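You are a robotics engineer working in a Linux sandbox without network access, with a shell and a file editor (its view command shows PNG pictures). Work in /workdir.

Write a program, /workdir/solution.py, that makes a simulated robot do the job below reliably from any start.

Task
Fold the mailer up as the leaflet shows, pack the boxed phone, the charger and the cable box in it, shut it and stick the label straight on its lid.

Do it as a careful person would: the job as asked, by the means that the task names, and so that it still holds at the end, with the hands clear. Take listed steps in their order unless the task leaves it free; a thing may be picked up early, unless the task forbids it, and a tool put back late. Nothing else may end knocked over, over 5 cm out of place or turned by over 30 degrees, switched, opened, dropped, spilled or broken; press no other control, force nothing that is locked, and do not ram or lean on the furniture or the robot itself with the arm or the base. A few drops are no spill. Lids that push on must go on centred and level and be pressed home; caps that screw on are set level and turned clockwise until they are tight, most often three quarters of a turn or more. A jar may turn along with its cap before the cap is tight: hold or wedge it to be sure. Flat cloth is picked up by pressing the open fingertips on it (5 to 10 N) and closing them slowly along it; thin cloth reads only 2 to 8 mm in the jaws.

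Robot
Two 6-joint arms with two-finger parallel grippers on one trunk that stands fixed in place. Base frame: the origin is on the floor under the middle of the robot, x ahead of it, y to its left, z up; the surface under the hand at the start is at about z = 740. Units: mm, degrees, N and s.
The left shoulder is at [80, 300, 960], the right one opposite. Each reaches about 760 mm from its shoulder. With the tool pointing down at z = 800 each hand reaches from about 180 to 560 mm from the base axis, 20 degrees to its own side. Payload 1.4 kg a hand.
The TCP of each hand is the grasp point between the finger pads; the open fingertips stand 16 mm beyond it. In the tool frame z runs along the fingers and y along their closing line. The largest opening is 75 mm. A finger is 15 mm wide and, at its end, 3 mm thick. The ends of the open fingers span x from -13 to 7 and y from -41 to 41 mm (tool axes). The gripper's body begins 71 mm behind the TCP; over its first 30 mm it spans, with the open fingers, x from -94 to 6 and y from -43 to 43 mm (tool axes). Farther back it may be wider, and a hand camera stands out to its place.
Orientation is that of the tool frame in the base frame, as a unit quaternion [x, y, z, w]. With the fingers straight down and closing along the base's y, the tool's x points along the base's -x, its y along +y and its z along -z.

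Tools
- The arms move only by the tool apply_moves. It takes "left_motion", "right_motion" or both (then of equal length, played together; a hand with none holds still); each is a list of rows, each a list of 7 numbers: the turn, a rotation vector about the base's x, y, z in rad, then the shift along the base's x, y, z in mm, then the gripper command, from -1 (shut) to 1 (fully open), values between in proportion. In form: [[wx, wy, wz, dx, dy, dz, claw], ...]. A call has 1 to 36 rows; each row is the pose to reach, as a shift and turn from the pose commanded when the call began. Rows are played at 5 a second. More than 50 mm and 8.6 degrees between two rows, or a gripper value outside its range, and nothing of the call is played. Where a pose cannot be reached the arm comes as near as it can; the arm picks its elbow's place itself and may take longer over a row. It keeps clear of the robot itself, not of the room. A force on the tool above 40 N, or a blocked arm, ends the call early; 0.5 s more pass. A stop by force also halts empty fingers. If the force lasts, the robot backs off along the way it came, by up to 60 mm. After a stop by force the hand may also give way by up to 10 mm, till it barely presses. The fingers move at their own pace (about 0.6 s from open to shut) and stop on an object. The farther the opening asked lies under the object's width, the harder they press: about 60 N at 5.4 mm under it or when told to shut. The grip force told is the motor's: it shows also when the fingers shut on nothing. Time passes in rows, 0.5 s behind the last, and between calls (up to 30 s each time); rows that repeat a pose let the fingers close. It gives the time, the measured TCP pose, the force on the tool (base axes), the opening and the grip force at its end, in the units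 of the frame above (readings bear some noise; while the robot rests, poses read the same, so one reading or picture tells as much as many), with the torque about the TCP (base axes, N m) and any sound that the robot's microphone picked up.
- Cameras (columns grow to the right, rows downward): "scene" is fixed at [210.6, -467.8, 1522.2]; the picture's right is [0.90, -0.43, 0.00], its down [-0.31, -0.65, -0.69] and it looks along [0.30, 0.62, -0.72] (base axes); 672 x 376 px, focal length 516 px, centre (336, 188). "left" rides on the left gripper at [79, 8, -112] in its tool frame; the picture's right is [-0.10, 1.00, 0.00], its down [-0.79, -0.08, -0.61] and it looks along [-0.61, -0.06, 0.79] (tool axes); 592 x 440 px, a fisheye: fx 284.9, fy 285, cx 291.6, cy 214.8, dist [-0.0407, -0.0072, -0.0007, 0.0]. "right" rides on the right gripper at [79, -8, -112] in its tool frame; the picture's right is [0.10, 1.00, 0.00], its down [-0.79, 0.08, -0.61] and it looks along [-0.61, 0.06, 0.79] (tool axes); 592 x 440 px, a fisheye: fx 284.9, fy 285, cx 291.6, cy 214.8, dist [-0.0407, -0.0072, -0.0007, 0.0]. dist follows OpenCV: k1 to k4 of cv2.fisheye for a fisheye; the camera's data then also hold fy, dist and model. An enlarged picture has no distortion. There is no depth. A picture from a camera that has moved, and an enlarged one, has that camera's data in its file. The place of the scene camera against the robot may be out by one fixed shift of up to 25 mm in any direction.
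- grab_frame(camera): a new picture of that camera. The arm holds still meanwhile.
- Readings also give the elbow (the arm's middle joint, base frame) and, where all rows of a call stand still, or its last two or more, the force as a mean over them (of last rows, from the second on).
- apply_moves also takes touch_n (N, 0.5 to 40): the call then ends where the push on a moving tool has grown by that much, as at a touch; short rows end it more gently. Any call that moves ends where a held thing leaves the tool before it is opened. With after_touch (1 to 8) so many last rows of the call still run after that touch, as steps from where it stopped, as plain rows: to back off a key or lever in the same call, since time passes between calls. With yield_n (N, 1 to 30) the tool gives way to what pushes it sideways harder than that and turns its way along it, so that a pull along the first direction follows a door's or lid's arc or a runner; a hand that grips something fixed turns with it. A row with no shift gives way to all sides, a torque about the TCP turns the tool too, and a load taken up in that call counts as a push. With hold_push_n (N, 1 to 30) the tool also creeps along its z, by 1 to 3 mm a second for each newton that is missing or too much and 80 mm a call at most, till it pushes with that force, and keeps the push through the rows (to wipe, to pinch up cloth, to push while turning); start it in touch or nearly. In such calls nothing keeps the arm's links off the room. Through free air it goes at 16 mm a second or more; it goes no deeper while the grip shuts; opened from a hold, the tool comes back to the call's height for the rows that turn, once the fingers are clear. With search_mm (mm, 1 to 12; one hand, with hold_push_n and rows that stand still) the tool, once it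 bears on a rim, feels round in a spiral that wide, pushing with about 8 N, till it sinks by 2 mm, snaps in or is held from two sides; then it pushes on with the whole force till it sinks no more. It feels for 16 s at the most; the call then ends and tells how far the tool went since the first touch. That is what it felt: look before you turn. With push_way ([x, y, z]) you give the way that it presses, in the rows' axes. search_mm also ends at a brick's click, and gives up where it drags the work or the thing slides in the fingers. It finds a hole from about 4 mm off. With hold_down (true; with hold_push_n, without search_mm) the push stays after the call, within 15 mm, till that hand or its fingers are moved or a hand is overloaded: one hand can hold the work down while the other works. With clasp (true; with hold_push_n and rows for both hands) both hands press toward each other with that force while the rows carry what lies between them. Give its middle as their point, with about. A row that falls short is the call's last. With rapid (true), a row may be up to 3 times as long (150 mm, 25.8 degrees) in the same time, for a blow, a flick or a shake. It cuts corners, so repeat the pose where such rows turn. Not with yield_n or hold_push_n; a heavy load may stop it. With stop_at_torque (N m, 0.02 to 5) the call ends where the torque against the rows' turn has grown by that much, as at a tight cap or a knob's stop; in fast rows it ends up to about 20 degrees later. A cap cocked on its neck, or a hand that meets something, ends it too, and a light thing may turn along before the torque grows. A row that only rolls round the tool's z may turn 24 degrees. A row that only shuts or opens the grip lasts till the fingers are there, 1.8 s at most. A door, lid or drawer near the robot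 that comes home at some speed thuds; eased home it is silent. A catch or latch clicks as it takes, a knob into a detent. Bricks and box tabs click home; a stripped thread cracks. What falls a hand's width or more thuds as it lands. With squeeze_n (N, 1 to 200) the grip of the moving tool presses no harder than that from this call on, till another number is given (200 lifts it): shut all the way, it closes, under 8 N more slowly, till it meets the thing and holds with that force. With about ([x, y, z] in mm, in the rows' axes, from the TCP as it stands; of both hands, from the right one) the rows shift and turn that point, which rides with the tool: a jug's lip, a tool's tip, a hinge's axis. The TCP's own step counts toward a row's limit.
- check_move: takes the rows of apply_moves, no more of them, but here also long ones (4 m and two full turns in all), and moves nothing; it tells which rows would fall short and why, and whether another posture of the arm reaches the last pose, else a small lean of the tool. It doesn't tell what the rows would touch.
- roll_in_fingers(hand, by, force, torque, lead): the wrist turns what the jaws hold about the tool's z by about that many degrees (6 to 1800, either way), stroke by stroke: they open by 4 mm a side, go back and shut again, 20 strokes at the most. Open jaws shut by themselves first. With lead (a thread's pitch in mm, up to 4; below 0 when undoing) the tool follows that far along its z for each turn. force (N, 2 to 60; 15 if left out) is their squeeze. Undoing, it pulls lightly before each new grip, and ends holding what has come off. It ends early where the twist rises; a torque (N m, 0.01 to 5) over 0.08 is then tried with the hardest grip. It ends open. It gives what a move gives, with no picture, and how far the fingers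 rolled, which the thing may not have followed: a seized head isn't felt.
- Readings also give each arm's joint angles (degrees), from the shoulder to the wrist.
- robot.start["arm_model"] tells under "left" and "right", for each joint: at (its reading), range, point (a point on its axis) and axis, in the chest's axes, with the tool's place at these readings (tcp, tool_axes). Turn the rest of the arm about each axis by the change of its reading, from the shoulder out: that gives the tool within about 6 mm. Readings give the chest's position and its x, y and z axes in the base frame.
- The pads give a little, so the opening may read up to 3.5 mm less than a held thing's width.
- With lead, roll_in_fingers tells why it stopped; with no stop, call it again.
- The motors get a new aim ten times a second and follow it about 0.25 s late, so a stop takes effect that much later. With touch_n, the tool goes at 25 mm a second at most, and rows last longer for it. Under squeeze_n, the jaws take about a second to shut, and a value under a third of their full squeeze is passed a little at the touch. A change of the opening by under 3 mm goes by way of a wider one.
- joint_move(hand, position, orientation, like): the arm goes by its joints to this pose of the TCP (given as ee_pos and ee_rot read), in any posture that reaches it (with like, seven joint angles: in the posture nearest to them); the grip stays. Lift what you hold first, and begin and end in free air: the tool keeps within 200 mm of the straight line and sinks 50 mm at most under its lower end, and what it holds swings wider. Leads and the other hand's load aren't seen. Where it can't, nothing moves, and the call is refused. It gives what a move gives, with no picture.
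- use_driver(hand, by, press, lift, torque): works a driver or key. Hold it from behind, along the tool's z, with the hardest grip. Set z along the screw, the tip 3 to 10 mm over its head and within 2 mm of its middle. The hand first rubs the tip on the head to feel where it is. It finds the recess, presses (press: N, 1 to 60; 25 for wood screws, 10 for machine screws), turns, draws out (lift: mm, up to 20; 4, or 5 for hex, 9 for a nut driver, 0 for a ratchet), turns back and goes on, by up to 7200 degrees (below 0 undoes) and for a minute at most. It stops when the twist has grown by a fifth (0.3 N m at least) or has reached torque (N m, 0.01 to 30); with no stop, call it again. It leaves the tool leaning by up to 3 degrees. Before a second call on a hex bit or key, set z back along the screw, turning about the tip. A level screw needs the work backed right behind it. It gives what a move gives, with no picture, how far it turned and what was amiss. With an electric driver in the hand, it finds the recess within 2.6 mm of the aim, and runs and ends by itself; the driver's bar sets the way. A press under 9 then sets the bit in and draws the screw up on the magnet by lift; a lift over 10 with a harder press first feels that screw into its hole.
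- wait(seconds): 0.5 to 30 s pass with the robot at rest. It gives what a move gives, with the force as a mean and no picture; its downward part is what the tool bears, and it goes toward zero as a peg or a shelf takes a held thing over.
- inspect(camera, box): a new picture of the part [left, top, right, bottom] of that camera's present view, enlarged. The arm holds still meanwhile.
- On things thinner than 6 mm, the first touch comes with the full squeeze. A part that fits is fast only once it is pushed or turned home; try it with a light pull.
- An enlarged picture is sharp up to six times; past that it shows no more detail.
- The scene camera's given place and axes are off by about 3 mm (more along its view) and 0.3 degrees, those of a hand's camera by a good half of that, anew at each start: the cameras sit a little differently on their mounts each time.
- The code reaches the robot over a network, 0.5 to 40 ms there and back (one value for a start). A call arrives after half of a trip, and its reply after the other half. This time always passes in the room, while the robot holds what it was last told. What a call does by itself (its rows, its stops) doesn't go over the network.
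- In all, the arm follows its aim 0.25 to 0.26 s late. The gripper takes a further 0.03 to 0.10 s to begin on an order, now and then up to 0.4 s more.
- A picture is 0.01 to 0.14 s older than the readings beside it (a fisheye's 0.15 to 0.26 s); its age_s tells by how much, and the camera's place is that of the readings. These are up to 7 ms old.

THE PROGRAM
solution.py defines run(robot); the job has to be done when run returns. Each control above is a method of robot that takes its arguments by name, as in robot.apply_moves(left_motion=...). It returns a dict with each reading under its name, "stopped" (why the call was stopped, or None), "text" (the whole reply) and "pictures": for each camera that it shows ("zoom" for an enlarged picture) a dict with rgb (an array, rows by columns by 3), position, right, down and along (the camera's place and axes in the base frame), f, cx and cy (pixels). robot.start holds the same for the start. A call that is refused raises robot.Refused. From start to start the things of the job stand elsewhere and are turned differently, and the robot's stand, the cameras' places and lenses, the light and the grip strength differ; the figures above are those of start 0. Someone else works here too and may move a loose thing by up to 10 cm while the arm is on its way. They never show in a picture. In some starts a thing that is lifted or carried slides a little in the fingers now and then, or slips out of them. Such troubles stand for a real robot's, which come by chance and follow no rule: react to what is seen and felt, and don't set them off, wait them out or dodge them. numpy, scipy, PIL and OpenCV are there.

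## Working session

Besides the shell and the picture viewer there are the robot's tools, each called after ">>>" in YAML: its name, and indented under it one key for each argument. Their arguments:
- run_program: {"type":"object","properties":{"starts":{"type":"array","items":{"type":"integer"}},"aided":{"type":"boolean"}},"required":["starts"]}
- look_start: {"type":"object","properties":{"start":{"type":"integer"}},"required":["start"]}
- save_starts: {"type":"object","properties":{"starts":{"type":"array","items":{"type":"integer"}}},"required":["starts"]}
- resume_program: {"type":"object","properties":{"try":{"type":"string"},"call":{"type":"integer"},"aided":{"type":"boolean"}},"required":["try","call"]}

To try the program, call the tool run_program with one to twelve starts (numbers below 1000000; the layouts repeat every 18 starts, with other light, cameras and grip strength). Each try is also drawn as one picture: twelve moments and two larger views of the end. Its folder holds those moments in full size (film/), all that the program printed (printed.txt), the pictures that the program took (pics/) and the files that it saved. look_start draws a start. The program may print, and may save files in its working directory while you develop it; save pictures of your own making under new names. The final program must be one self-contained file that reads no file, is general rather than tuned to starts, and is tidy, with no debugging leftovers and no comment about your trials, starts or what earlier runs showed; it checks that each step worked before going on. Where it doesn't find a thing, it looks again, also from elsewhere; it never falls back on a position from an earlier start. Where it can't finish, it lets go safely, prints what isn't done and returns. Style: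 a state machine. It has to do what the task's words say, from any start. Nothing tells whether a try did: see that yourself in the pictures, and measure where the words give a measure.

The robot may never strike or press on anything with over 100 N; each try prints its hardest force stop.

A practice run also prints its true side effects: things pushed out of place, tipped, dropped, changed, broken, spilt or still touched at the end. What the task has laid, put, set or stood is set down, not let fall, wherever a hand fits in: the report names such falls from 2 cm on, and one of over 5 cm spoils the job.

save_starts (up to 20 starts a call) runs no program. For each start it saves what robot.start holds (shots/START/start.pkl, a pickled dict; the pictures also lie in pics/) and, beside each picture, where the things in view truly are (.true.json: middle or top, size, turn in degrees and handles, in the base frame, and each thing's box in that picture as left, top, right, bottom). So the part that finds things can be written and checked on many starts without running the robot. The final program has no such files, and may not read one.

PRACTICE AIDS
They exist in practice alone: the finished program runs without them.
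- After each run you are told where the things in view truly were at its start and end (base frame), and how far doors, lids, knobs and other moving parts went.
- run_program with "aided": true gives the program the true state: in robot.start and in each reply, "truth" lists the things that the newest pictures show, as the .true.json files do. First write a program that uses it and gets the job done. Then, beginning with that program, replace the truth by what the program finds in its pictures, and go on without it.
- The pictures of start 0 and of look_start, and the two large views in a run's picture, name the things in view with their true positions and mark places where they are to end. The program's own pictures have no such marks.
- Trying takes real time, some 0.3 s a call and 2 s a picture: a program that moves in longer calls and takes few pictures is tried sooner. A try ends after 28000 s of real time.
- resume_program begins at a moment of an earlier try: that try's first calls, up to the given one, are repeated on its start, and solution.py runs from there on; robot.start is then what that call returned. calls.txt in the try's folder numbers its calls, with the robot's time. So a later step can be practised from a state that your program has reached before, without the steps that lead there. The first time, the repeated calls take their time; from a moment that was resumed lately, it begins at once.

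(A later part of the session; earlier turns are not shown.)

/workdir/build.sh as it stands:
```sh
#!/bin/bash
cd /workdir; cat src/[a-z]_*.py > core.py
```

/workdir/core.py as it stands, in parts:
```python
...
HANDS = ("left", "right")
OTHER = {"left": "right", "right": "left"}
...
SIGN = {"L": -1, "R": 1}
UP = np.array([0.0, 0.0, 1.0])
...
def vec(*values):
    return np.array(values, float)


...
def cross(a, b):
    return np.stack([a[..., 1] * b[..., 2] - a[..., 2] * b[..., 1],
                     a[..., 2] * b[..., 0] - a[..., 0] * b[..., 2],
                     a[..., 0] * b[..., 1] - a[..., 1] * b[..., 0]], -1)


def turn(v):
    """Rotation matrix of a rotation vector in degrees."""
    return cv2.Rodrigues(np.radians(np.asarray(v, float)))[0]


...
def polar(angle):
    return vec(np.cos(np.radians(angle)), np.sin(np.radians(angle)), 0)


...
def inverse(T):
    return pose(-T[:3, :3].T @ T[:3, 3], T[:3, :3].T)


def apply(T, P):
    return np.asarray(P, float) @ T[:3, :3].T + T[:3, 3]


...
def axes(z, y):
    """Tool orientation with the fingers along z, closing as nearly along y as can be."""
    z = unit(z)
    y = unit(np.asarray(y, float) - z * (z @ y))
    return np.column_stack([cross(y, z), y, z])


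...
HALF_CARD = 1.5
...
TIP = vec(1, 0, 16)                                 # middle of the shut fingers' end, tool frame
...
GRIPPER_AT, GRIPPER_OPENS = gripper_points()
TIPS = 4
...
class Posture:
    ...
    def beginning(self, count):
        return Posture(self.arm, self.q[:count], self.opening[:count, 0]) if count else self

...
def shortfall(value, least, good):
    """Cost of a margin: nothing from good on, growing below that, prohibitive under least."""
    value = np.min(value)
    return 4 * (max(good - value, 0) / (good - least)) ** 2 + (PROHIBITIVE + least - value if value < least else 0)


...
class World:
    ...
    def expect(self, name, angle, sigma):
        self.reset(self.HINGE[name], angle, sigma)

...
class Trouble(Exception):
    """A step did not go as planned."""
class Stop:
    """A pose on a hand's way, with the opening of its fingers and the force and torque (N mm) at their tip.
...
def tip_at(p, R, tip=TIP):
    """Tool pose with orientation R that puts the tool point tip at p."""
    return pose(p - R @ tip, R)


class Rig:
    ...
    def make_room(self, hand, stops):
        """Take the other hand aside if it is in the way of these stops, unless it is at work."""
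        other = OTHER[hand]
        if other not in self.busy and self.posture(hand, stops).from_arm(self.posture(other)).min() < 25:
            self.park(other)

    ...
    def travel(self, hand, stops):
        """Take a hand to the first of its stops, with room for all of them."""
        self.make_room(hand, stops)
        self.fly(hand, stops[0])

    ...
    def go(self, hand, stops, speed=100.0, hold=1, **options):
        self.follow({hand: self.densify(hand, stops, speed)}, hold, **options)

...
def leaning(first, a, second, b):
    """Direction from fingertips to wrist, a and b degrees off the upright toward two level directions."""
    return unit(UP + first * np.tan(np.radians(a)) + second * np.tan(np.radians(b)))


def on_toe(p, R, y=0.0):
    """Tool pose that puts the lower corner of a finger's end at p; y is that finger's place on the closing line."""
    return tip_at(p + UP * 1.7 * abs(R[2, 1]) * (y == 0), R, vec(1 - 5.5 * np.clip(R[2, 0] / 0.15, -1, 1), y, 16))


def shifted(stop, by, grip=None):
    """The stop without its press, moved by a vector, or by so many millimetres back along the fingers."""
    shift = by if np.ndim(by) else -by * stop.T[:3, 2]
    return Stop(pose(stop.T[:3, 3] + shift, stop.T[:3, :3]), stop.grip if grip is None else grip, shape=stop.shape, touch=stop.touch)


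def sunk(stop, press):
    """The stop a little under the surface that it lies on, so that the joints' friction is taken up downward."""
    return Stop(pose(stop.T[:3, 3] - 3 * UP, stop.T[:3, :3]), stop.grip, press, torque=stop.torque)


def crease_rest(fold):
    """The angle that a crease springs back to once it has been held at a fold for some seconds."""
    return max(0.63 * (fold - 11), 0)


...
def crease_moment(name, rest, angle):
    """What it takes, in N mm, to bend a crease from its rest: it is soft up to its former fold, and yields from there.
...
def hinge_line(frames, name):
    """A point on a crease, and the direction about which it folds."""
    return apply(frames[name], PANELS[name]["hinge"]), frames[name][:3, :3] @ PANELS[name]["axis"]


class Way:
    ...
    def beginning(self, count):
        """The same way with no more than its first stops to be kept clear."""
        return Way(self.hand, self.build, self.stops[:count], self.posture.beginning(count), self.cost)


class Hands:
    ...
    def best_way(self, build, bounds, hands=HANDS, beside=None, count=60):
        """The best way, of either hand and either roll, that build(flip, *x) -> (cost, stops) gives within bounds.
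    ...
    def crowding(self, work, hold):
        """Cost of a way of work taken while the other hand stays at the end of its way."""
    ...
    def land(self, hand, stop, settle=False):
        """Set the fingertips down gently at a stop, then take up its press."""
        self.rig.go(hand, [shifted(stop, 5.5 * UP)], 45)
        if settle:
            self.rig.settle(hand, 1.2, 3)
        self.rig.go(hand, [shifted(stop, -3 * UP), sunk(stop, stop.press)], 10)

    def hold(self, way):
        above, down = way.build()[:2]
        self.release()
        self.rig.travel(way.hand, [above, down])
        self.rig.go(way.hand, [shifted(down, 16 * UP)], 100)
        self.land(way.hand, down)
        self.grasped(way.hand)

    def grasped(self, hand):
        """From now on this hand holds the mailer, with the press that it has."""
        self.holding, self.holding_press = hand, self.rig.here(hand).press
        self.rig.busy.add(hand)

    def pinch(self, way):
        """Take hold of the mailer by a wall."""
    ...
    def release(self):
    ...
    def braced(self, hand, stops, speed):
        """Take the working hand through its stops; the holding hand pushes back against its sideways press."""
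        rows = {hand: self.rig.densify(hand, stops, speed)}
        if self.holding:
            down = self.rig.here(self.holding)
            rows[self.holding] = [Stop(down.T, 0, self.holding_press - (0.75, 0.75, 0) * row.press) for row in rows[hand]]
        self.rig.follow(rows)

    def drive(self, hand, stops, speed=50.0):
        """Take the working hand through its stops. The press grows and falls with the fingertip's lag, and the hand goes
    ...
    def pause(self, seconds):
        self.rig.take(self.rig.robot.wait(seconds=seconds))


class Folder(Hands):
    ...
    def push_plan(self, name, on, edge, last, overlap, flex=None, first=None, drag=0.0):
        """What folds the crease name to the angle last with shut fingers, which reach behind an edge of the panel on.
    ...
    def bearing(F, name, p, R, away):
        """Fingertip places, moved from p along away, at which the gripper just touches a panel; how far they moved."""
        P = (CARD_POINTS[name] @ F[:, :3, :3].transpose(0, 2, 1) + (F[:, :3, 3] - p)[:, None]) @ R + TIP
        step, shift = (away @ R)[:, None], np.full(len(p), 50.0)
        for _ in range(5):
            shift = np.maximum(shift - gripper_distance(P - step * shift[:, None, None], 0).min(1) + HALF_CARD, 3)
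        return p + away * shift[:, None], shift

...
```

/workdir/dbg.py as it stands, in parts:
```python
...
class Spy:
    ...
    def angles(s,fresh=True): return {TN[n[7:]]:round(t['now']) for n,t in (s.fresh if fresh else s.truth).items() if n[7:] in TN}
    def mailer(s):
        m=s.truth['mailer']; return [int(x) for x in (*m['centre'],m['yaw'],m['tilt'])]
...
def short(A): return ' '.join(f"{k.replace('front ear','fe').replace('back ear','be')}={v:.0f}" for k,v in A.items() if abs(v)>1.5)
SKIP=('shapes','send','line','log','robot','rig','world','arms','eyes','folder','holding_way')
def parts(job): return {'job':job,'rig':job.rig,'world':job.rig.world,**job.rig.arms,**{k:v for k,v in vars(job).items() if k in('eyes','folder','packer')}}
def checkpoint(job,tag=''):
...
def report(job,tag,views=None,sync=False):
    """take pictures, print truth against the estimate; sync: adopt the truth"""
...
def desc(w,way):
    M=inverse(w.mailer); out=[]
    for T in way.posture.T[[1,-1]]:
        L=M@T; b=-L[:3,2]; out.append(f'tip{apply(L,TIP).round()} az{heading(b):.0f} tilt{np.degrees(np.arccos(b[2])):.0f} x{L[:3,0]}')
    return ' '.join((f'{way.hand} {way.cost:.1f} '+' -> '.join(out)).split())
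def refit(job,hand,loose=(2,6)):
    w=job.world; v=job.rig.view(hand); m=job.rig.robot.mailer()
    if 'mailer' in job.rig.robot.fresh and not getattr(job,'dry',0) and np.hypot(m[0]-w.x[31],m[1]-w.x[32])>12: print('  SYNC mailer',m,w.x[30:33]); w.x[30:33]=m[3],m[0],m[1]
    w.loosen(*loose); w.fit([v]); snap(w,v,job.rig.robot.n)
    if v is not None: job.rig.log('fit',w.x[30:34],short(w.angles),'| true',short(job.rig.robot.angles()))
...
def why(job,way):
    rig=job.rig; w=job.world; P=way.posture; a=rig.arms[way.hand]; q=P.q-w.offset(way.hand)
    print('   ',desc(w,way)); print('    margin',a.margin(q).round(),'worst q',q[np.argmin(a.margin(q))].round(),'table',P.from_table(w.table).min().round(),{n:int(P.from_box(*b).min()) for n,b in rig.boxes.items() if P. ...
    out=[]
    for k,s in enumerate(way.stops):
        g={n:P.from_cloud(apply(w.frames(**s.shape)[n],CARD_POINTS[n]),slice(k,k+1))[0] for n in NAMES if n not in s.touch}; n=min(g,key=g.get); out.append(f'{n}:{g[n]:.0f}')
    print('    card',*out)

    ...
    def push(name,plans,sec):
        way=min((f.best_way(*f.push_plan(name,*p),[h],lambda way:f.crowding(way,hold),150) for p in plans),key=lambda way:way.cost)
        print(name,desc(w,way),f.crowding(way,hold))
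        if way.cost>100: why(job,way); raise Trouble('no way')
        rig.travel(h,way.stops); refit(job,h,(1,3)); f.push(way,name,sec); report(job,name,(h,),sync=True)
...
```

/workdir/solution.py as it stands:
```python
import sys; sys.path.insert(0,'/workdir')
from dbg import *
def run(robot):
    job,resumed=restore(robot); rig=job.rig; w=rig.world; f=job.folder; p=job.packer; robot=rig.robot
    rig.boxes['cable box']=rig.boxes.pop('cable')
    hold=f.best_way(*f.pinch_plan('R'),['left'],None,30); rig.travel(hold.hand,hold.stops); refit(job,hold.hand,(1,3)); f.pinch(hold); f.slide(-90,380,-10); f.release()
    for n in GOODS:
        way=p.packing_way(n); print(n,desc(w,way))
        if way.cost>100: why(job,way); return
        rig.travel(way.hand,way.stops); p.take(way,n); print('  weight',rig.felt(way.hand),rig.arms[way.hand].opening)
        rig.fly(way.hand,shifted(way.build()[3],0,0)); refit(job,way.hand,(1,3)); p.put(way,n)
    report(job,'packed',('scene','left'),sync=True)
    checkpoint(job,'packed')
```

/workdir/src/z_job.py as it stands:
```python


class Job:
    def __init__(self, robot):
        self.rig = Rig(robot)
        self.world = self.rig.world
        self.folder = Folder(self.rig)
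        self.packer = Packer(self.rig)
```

```bash
cd /workdir && cat > src/i_shut.py <<'E'

# ---------------------------------------------------------------- shutting

class Closer(Folder):
    """The handgrips that fold the lid's wings and flap and shut the mailer."""

    def clamp_plan(self, bend=None):
        """What holds the open lid by its flap. With bend, it goes on to fold the flap so far, the lid leaning back."""
        world = self.world

        def build(flip, u, lean):
            def stop(lid, flap, grip=0):
                shape = {"lid": lid, "flap": flap}
                frames = world.frames(**shape)
                T = frames["flap"] @ tip_at(vec(u, 246, 0), axes((np.tan(np.radians(lean)), -1, 0), flip * UP))
                (crease, axis), moment = hinge_line(frames, "flap"), crease_moment("flap", 0, flap)
                force, arm = frames["lid"][:3, :3] @ vec(0, -6, -moment / 100), crease - apply(T, TIP)
                return Stop(T, grip, force, shape, ("lid", "flap"), axis * moment + cross(arm - axis * (arm @ axis), force))
            shut = stop(-12, 102 - world.angles["back"])
            round_it = Stop(shut.T, 70, touch=shut.touch)
            stops = [shifted(round_it, 55), round_it, shut]
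            if bend:
                loose = stop(-15, crease_rest(bend) + 4)
                loose = Stop(loose.T, 30, shape=loose.shape, touch=loose.touch)
                stops += [stop(*step) for step in ((-20, 40), (-25, 62), (-25, 84), (-25, bend))] + [loose, shifted(loose, 60)]
            return (u / 40) ** 2 + (lean / 30) ** 2, stops
        return build, [(-45, 45), (-42, 42)]

    def bend(self, way, seconds):
        rig, hand = self.rig, way.hand
        *stops, loose, clear = way.build()[3:]
        rig.make_room(hand, stops)
        rig.go(hand, stops, 60)
        self.pause(seconds)
        rig.go(hand, [shifted(stops[-2], 0), shifted(loose, 0, 0), loose, clear], 90)
        rig.busy.discard(hand)
        self.holding = None
        for name, angle in loose.shape.items():
            self.world.expect(name, angle, 8)

    def wing_plan(self, end):
        s = SIGN[end]
        return self.push_plan("wing" + end, "wing" + end, ((134.8 * s, 170), (134.8 * s, 198)), 143, 16)

    # Tucking in: the lid's angle, the flap's, and the share of the hand's forward lean.
    TUCK = [(5, 68, 0.1), (22, 78, 0.25), (36, 88, 0.5), (46, 97, 0.75), (54, 105, 0.9), (62, 106, 1), (69, 105, 1), (74, 103, 1)]

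    def tuck_plan(self):
        """What draws the lid down with one fingertip on the flap, and so guides the flap in behind the front wall."""
        world = self.world

        def build(flip, u, forward, aside, roll):
            M, rest, stops = world.mailer, world.angles, []
            for lid, flap, lean in [(rest["lid"], rest["flap"], 0)] + self.TUCK:
                shape = {"lid": lid, "flap": flap}
                F = world.frames(**shape)["flap"]
                R = turn(M[:3, 0] * forward * lean) @ axes(-leaning(M[:3, 0], aside, UP, 0), flip * M[:3, :3] @ polar(roll))
                normal = crease_moment("flap", rest["flap"], flap) / 32
                along = (crease_moment("lid", rest["lid"], lid) - normal * (32 + 112 * polar(flap)[0])) / (112 * polar(flap)[1])
                press = F[:3, :3] @ vec(0, np.clip(along, -0.5 * normal, 0.5 * normal), normal + 0.01)
                p = self.bearing(F[None], "flap", apply(F, (u, 260, 0))[None], R, -F[None, :3, 2])[0][0]
                stops.append(Stop(tip_at(p, R), 0, press, shape, ("flap", "front")))
            back = shifted(shifted(stops[-1], 15 * (UP - M[:3, 1])), 30)
            square = min(stop.T[:3, 2] @ world.frames(**stop.shape)["flap"][:3, 2] for stop in stops)
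            return shortfall(square, 0.35, 0.7) + (u / 30) ** 2, [shifted(stops[0], 45), shifted(stops[0], 10)] + stops + [back]
        return build, [(-30, 30), (30, 65), (-45, 45), (-90, 90)]

    def backstop_way(self, work):
        """A way to stand shut fingers on the table behind the mailer, in line with the push of a way of work."""
        M = self.world.mailer
        line = apply(inverse(M), apply(work.stops[-2].T, TIP))[0]

        def build(flip, u, aside, behind, roll):
            M = self.world.mailer
            R = axes(-leaning(M[:3, 0], aside, M[:3, 1], behind), flip * polar(roll))
            down = Stop(on_toe(apply(M, (line + u, 61, -HALF_CARD)), R), press=-self.HOLD_FORCE * UP, touch=("back", "base"))
            low = apply(inverse(M) @ down.T, GRIPPER_AT[:16])
            cost = shortfall((low[TIPS:, 1] - 0.06 * low[TIPS:, 2]).min() - low[:TIPS, 1].min(), -2, 2)
            down.T[:3, 3] += M[:3, 1] * (58 - low[:TIPS, 1].min())
            behind_it = shifted(down, 14 * M[:3, 1] + 8 * UP)
            return cost + (u / 12) ** 2, [shifted(behind_it, 70), behind_it, down]
        return self.best_way(build, [(-20, 20), (-58, 58), (0, 35), (-90, 90)], [OTHER[work.hand]],
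                             lambda way: self.crowding(work, way), 120)

    def back_up(self, way):
        above, behind, down = way.build()
        self.rig.travel(way.hand, [above, behind, down])
        self.rig.go(way.hand, [behind], 90)
        self.land(way.hand, down)
        self.grasped(way.hand)

    def tuck(self, way):
        rig, hand = self.rig, way.hand
        above, ready, *stops, back = way.build()
        rig.go(hand, [ready, shifted(stops[0], 0)], 60)
        reached = self.drive(hand, stops[1:])
        self.braced(hand, [shifted(stops[-1], 0), back], 60)
        for name, angle in reached.shape.items():
            self.world.expect(name, angle, 8)

    def lid_way(self, places):
        """A way to press shut fingertips on the lid at places, and so down to the walls."""
        def build(flip, a, b, roll):
            M, shut = self.world.mailer, {"lid": 180 - self.world.angles["back"], "flap": 90}
            R = axes(-leaning(M[:3, 0], a, M[:3, 1], b), flip * polar(roll))
            stops = []
            for u, v in places:
                on = Stop(on_toe(apply(self.world.frames()["lid"], (u, v, -HALF_CARD)), R), touch=("lid", "flap"))
                down = Stop(on_toe(apply(self.world.frames(**shut)["lid"], (u, v, -HALF_CARD)), R), 0, -14 * UP, shut, ("lid", "flap", "front"))
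                stops += [shifted(on, 25 * UP), on, down]
            return (a * a + b * b) / 900, stops
        return self.best_way(build, [(-30, 30), (-30, 10), (-90, 90)], [hand for hand in HANDS if hand != self.holding], count=30)

    def press_home(self, way):
        above, on, down = way.build()
        self.rig.go(way.hand, [shifted(on, 4 * UP)], 60)
        self.rig.go(way.hand, [Stop(down.T, 0, down.press / 3), sunk(down, down.press)], 25)
        self.pause(3)
        self.rig.go(way.hand, [shifted(down, 0), above], 60)
        for name, angle in down.shape.items():
            self.world.expect(name, angle, 4)
E
sed -i 's/        self.packer = Packer(self.rig)/        self.packer = Packer(self.rig)\n        self.closer = Closer(self.rig)/' src/z_job.py; sed -i "s/'folder','holding_way')/'folder','packer','closer','labeller')/; s/k in('eyes','folder','packer')/k in('eyes','folder','packer','closer','labeller')/" dbg.py
./build.sh
cat >> dbg.py <<'E'
def do_wings(job):
    c=job.closer; rig=job.rig; w=job.world
    for e,h,bend in (('L','left',None),('R','right',106)):
        n='wing'+e; work=c.best_way(*c.wing_plan(e),[h],None,100); hold=c.best_way(*c.clamp_plan(bend),[OTHER[h]],lambda way:c.crowding(work,way.beginning(3)),40)
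        print(n,desc(w,work),'\n  hold',desc(w,hold),c.crowding(work,hold.beginning(3)))
        if work.cost+hold.cost>100: why(job,work); why(job,hold); raise Trouble('no way')
        rig.travel(hold.hand,hold.stops[:3]); refit(job,hold.hand,(1,3)); c.pinch(hold)
        rig.travel(h,work.build()); refit(job,h,(1,3)); c.push(work,n,6); report(job,n,(h,),sync=True)
        if bend: c.bend(hold,2)
        else: c.release()
    report(job,'flap',sync=True)
def do_tuck(job,hands=HANDS):
    c=job.closer; rig=job.rig; w=job.world
    work=c.best_way(*c.tuck_plan(),hands); hold=c.backstop_way(work); print('tuck',desc(w,work),'\n  hold',desc(w,hold))
    if work.cost+hold.cost>100: why(job,work); why(job,hold); raise Trouble('no way')
    c.back_up(hold); rig.travel(work.hand,work.stops); refit(job,work.hand,(1,3)); c.tuck(work); report(job,'tucked',(work.hand,),sync=True)
    way=c.lid_way([(0,212)]); print('press',desc(w,way)); c.release(); rig.travel(way.hand,way.stops); c.press_home(way)
    report(job,'shut',sync=True)
E
sed -i "s/^    checkpoint(job,'packed')/    checkpoint(job,'packed'); do_wings(job); checkpoint(job,'wings'); do_tuck(job); checkpoint(job,'shut')/" solution.py; python dry.py 073_start10 253 2>&1 | tail -n +7 | cut -c1-190
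```

```text
packed
wingL left 0.2 tip[-128. 109. 120.] az-165 tilt60 x[-0.3 -0.5 -0.8] -> tip[-56. 65. 130.] az-165 tilt60 x[-0.3 -0.5 -0.8] 
  hold right 1.3 tip[ 5. 99. 183.] az-0 tilt34 x[ 0.8 -0. -0.6] -> tip[ 5. 99. 183.] az-0 tilt34 x[ 0.8 -0. -0.6] 0.0
wingL
wingR right 0.2 tip[131. 108. 122.] az-24 tilt57 x[ 0.3 -0.5 -0.8] -> tip[ 57. 62. 132.] az-24 tilt57 x[ 0.3 -0.5 -0.8] 
  hold left 1.4 tip[ 2. 99. 183.] az-180 tilt36 x[-0.8 -0. -0.6] -> tip[-33. 59. 212.] az-137 tilt53 x[-0.8 0.4 -0.4] 0.0
wingR
flap
tuck left 0.5 tip[ 0. 85. 197.] az-180 tilt31 x[-0.8 0.2 -0.5] -> tip[-10. -80. 106.] az-135 tilt46 x[-0.8 0.5 -0.3] 
  hold right 6.4 tip[11. 78. 8.] az19 tilt55 x[ 0.3 -0.9 0. ] -> tip[11. 64. -0.] az19 tilt55 x[ 0.3 -0.9 0. ]
tucked
press left 0.0 tip[ -0. -24. 96.] az-58 tilt2 x[-0.9 -0.3 0. ] -> tip[ -0. -32. 60.] az-58 tilt2 x[-0.9 -0.3 0. ]
shut
dry ok 15.30452252
```

```bash
cd /workdir && cat solution.py && wc -l src/*.py dbg.py
```

```text
import sys; sys.path.insert(0,'/workdir')
from dbg import *
def run(robot):
    job,resumed=restore(robot); rig=job.rig; w=rig.world; f=job.folder; p=job.packer; robot=rig.robot
    rig.boxes['cable box']=rig.boxes.pop('cable')
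    hold=f.best_way(*f.pinch_plan('R'),['left'],None,30); rig.travel(hold.hand,hold.stops); refit(job,hold.hand,(1,3)); f.pinch(hold); f.slide(-90,380,-10); f.release()
    for n in GOODS:
        way=p.packing_way(n); print(n,desc(w,way))
        if way.cost>100: why(job,way); return
        rig.travel(way.hand,way.stops); p.take(way,n); print('  weight',rig.felt(way.hand),rig.arms[way.hand].opening)
        rig.fly(way.hand,shifted(way.build()[3],0,0)); refit(job,way.hand,(1,3)); p.put(way,n)
    report(job,'packed',('scene','left'),sync=True)
    checkpoint(job,'packed'); do_wings(job); checkpoint(job,'wings'); do_tuck(job); checkpoint(job,'shut')
   293 src/a_geom.py
    96 src/b_arm.py
   175 src/c_room.py
   279 src/d_world.py
   295 src/e_rig.py
   447 src/g_fold.py
    44 src/h_pack.py
   121 src/i_shut.py
     9 src/z_job.py
   204 dbg.py
  1963 total
```

>>> resume_program:
  try: "073_start10"
  call: 253
  aided: true

```text
start 10: the program crashed; ended at 691 s after 103 calls; force stops 0; side effects: none; picture: runs/074_start10/film.png
truly, at the start (base frame, mm): mailer middle [359.0, -2.0, 741.0], turned -91.0 degrees; boxed phone middle [293.0, 288.0, 750.0], turned -84.0 degrees; mailer inside top [363.0, -2.0, 743.0], turned -91.0 degrees; charger middle [450.0, 286.0, 753.0], turned 91.0 degrees; cable box middle [505.0, 185.0, 749.0], turned 11.0 degrees; label middle [465.0, -295.0, 815.0], turned -103.0 degrees; mailer right outer wall middle [357.0, -128.0, 741.0], turned to -0.0 degrees (shut 90.0, open 0.0); mailer left inner wall middle [363.0, 190.0, 741.0], turned to 0.0 degrees (shut 90.0, open 0.0); mailer right front ear middle [272.0, -118.0, 741.0], turned to -0.0 degrees (shut 90.0, open 0.0); mailer right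 wall top middle [357.0, -160.0, 741.0], turned to 0.0 degrees (shut 90.0, open 0.0); mailer left wall top middle [362.0, 157.0, 741.0], turned to 0.0 degrees (shut 90.0, open 0.0); mailer front wall middle [273.0, 0.0, 741.0], turned to 0.0 degrees (shut 90.0, open 0.0); mailer right inner wall middle [356.0, -193.0, 741.0], turned to 0.0 degrees (shut 90.0, open 0.0); mailer left outer wall middle [362.0, 124.0, 741.0], turned to -0.0 degrees (shut 90.0, open 0.0); mailer left front ear middle [276.0, 118.0, 741.0], turned to -0.0 degrees (shut 90.0, open 0.0); mailer right back ear middle [443.0, -121.0, 741.0], turned to 0.0 degrees (shut 90.0, open 0.0)
truly, at the end (base frame, mm): mailer middle [395.0, -12.0, 741.0], turned -87.0 degrees; boxed phone middle [399.0, -11.0, 753.0], turned -180.0 degrees; mailer inside top [399.0, -12.0, 743.0], turned -87.0 degrees; charger middle [476.0, 319.0, 753.0], turned 99.0 degrees; cable box middle [406.0, -44.0, 772.0], turned 3.0 degrees; label middle [465.0, -295.0, 815.0], turned -103.0 degrees; mailer right lid wing middle [463.0, -94.0, 861.0], turned to 91.3 degrees (shut 90.0, open 0.0); mailer tuck flap middle [484.0, -8.0, 924.0], turned to 61.5 degrees (shut 90.0, open 0.0); mailer left lid wing middle [456.0, 76.0, 861.0], turned to 89.0 degrees (shut 90.0, open 0.0); mailer right wall top middle [399.0, -105.0, 801.0], turned to 80.2 degrees (shut 90.0, open 0.0); mailer lid middle [479.0, -8.0, 852.0], turned to -17.9 degrees (shut 90.0, open 0.0); mailer right back ear middle [434.0, -104.0, 772.0], turned to 89.5 degrees (shut 90.0, open 0.0); mailer right outer wall middle [399.0, -109.0, 771.0], turned to 89.6 degrees (shut 90.0, open 0.0); mailer right inner wall middle [399.0, -102.0, 773.0], turned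 to 99.0 degrees (shut 90.0, open 0.0); mailer right front ear middle [366.0, -107.0, 771.0], turned to 89.5 degrees (shut 90.0, open 0.0); mailer left wall top middle [391.0, 81.0, 801.0], turned to 82.8 degrees (shut 90.0, open 0.0)
truly, parts that move: mailer right outer wall turns from 90 (shut) to 0 (open) degrees: -0 at the start, -0 to 90.4 on the way, 89.6 at the end; mailer left inner wall turns from 90 (shut) to 0 (open) degrees: 0 at the start, 0 to 96.5 on the way, 96.5 at the end; mailer right front ear turns from 90 (shut) to 0 (open) degrees: -0 at the start, -0 to 90.1 on the way, 89.5 at the end; mailer right wall top turns from 90 (shut) to 0 (open) degrees: 0 at the start, 0 to 94.5 on the way, 80.2 at the end; mailer left wall top turns from 90 (shut) to 0 (open) degrees: 0 at the start, 0 to 82.8 on the way, 82.8 at the end; mailer front wall turns from 90 (shut) to 0 (open) degrees: 0 at the start, 0 to 87.1 on the way, 87 at the end; mailer right inner wall turns from 90 (shut) to 0 (open) degrees: 0 at the start, 0 to 111.3 on the way, 99 at the end; mailer left outer wall turns from 90 (shut) to 0 (open) degrees: -0 at the start, -0 to 89.5 on the way, 89.5 at the end
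0.8] -> tip[-56. 63. 130.] az-166 tilt60 x[-0.3 -0.5 -0.8] 
  hold right 1.3 tip[ 5. 95. 183.] az-0 tilt34 x[ 0.8 -0. -0.6] -> tip[ 5. 95. 183.] az-0 tilt34 x[ 0.8 -0. -0.6] 0.0
wingL #327 true: flap=24 wingL=89 lid=-17 topL=83 beL=90 outerL=90 innerL=96 back=85 feL=90 [384, -7, 741, -87, 0] L[-138.9   52.5  161.5] R[  3.6 105.4 179.2]
wingR right 0.2 tip[132. 111. 119.] az-26 tilt57 x[ 0.3 -0.6 -0.8] -> tip[ 58. 66. 132.] az-26 tilt57 x[ 0.3 -0.6 -0.8] 
  hold left 1.4 tip[-11. 95. 183.] az-180 tilt34 x[-0.8 -0. -0.6] -> tip[-45. 54. 212.] az-134 tilt53 x[-0.8 0.4 -0.4] 0.0
wingR #351 true: flap=22 wingR=91 lid=-16 wingL=89 topR=80 beR=90 outerR=90 innerR=99 feR=90 back=85 [384, -6, 741, -88, 0] L[-12.2 102.4 181.8] R[134.3  43.6 161.6]
  mailer moved [-88.  384.  -12.9]
flap #355 true: wingR=91 flap=62 wingL=89 topR=80 lid=-18 beR=90 outerR=90 innerR=99 feR=90 topL=83 [395, -12, 741, -87, 0] L[-41.9  55.8 216.5] R[135.3  41.5 161.3]
  mailer moved [-88.  384.  -12.9]
== CK wings call 356 t=691 cpu=11
tuck left 0.9 tip[-16. 89. 197.] az-180 tilt29 x[-0.8 0.3 -0.5] -> tip[-25. -80. 105.] az-136 tilt43 x[-0.8 0.5 -0.3] 
  hold right 114.4 tip[10. 78. 9.] az12 tilt47 x[ 0.1 -1. 0.2] -> tip[10. 64. 1.] az12 tilt47 x[ 0.1 -1. 0.2]
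    left 0.9 tip[-16. 89. 197.] az-180 tilt29 x[-0.8 0.3 -0.5] -> tip[-25. -80. 105.] az-136 tilt43 x[-0.8 0.5 -0.3]
    margin [14. 21. 23. 37. 51. 60. 49. 43. 39. 38. 37. 33.] worst q [ 29.  40.  50.  74.  66. -68.] table 80.0 {}
    card lid:63 lid:34 lid:26 lid:25 lid:26 lid:25 lid:23 lid:20 lid:18 lid:16 lid:15 lid:33
    right 114.4 tip[10. 78. 9.] az12 tilt47 x[ 0.1 -1. 0.2] -> tip[10. 64. 1.] az12 tilt47 x[ 0.1 -1. 0.2]
    margin [28. 28. 28.] worst q [13. 67. 52. 60. 43. 10.] table 8.0 {}
    card lid:1 lid:-7 lid:-7
Traceback (most recent call last):
  File "solution.py", line 13, in run
    checkpoint(job,'packed'); do_wings(job); checkpoint(job,'wings'); do_tuck(job); checkpoint(job,'shut')
                                                                      ~~~~~~~^^^^^
  File "/workdir/dbg.py", line 201, in do_tuck
    if work.cost+hold.cost>100: why(job,work); why(job,hold); raise Trouble('no way')
                                                              ^^^^^^^^^^^^^^^^^^^^^^^
core.Trouble: no way
```

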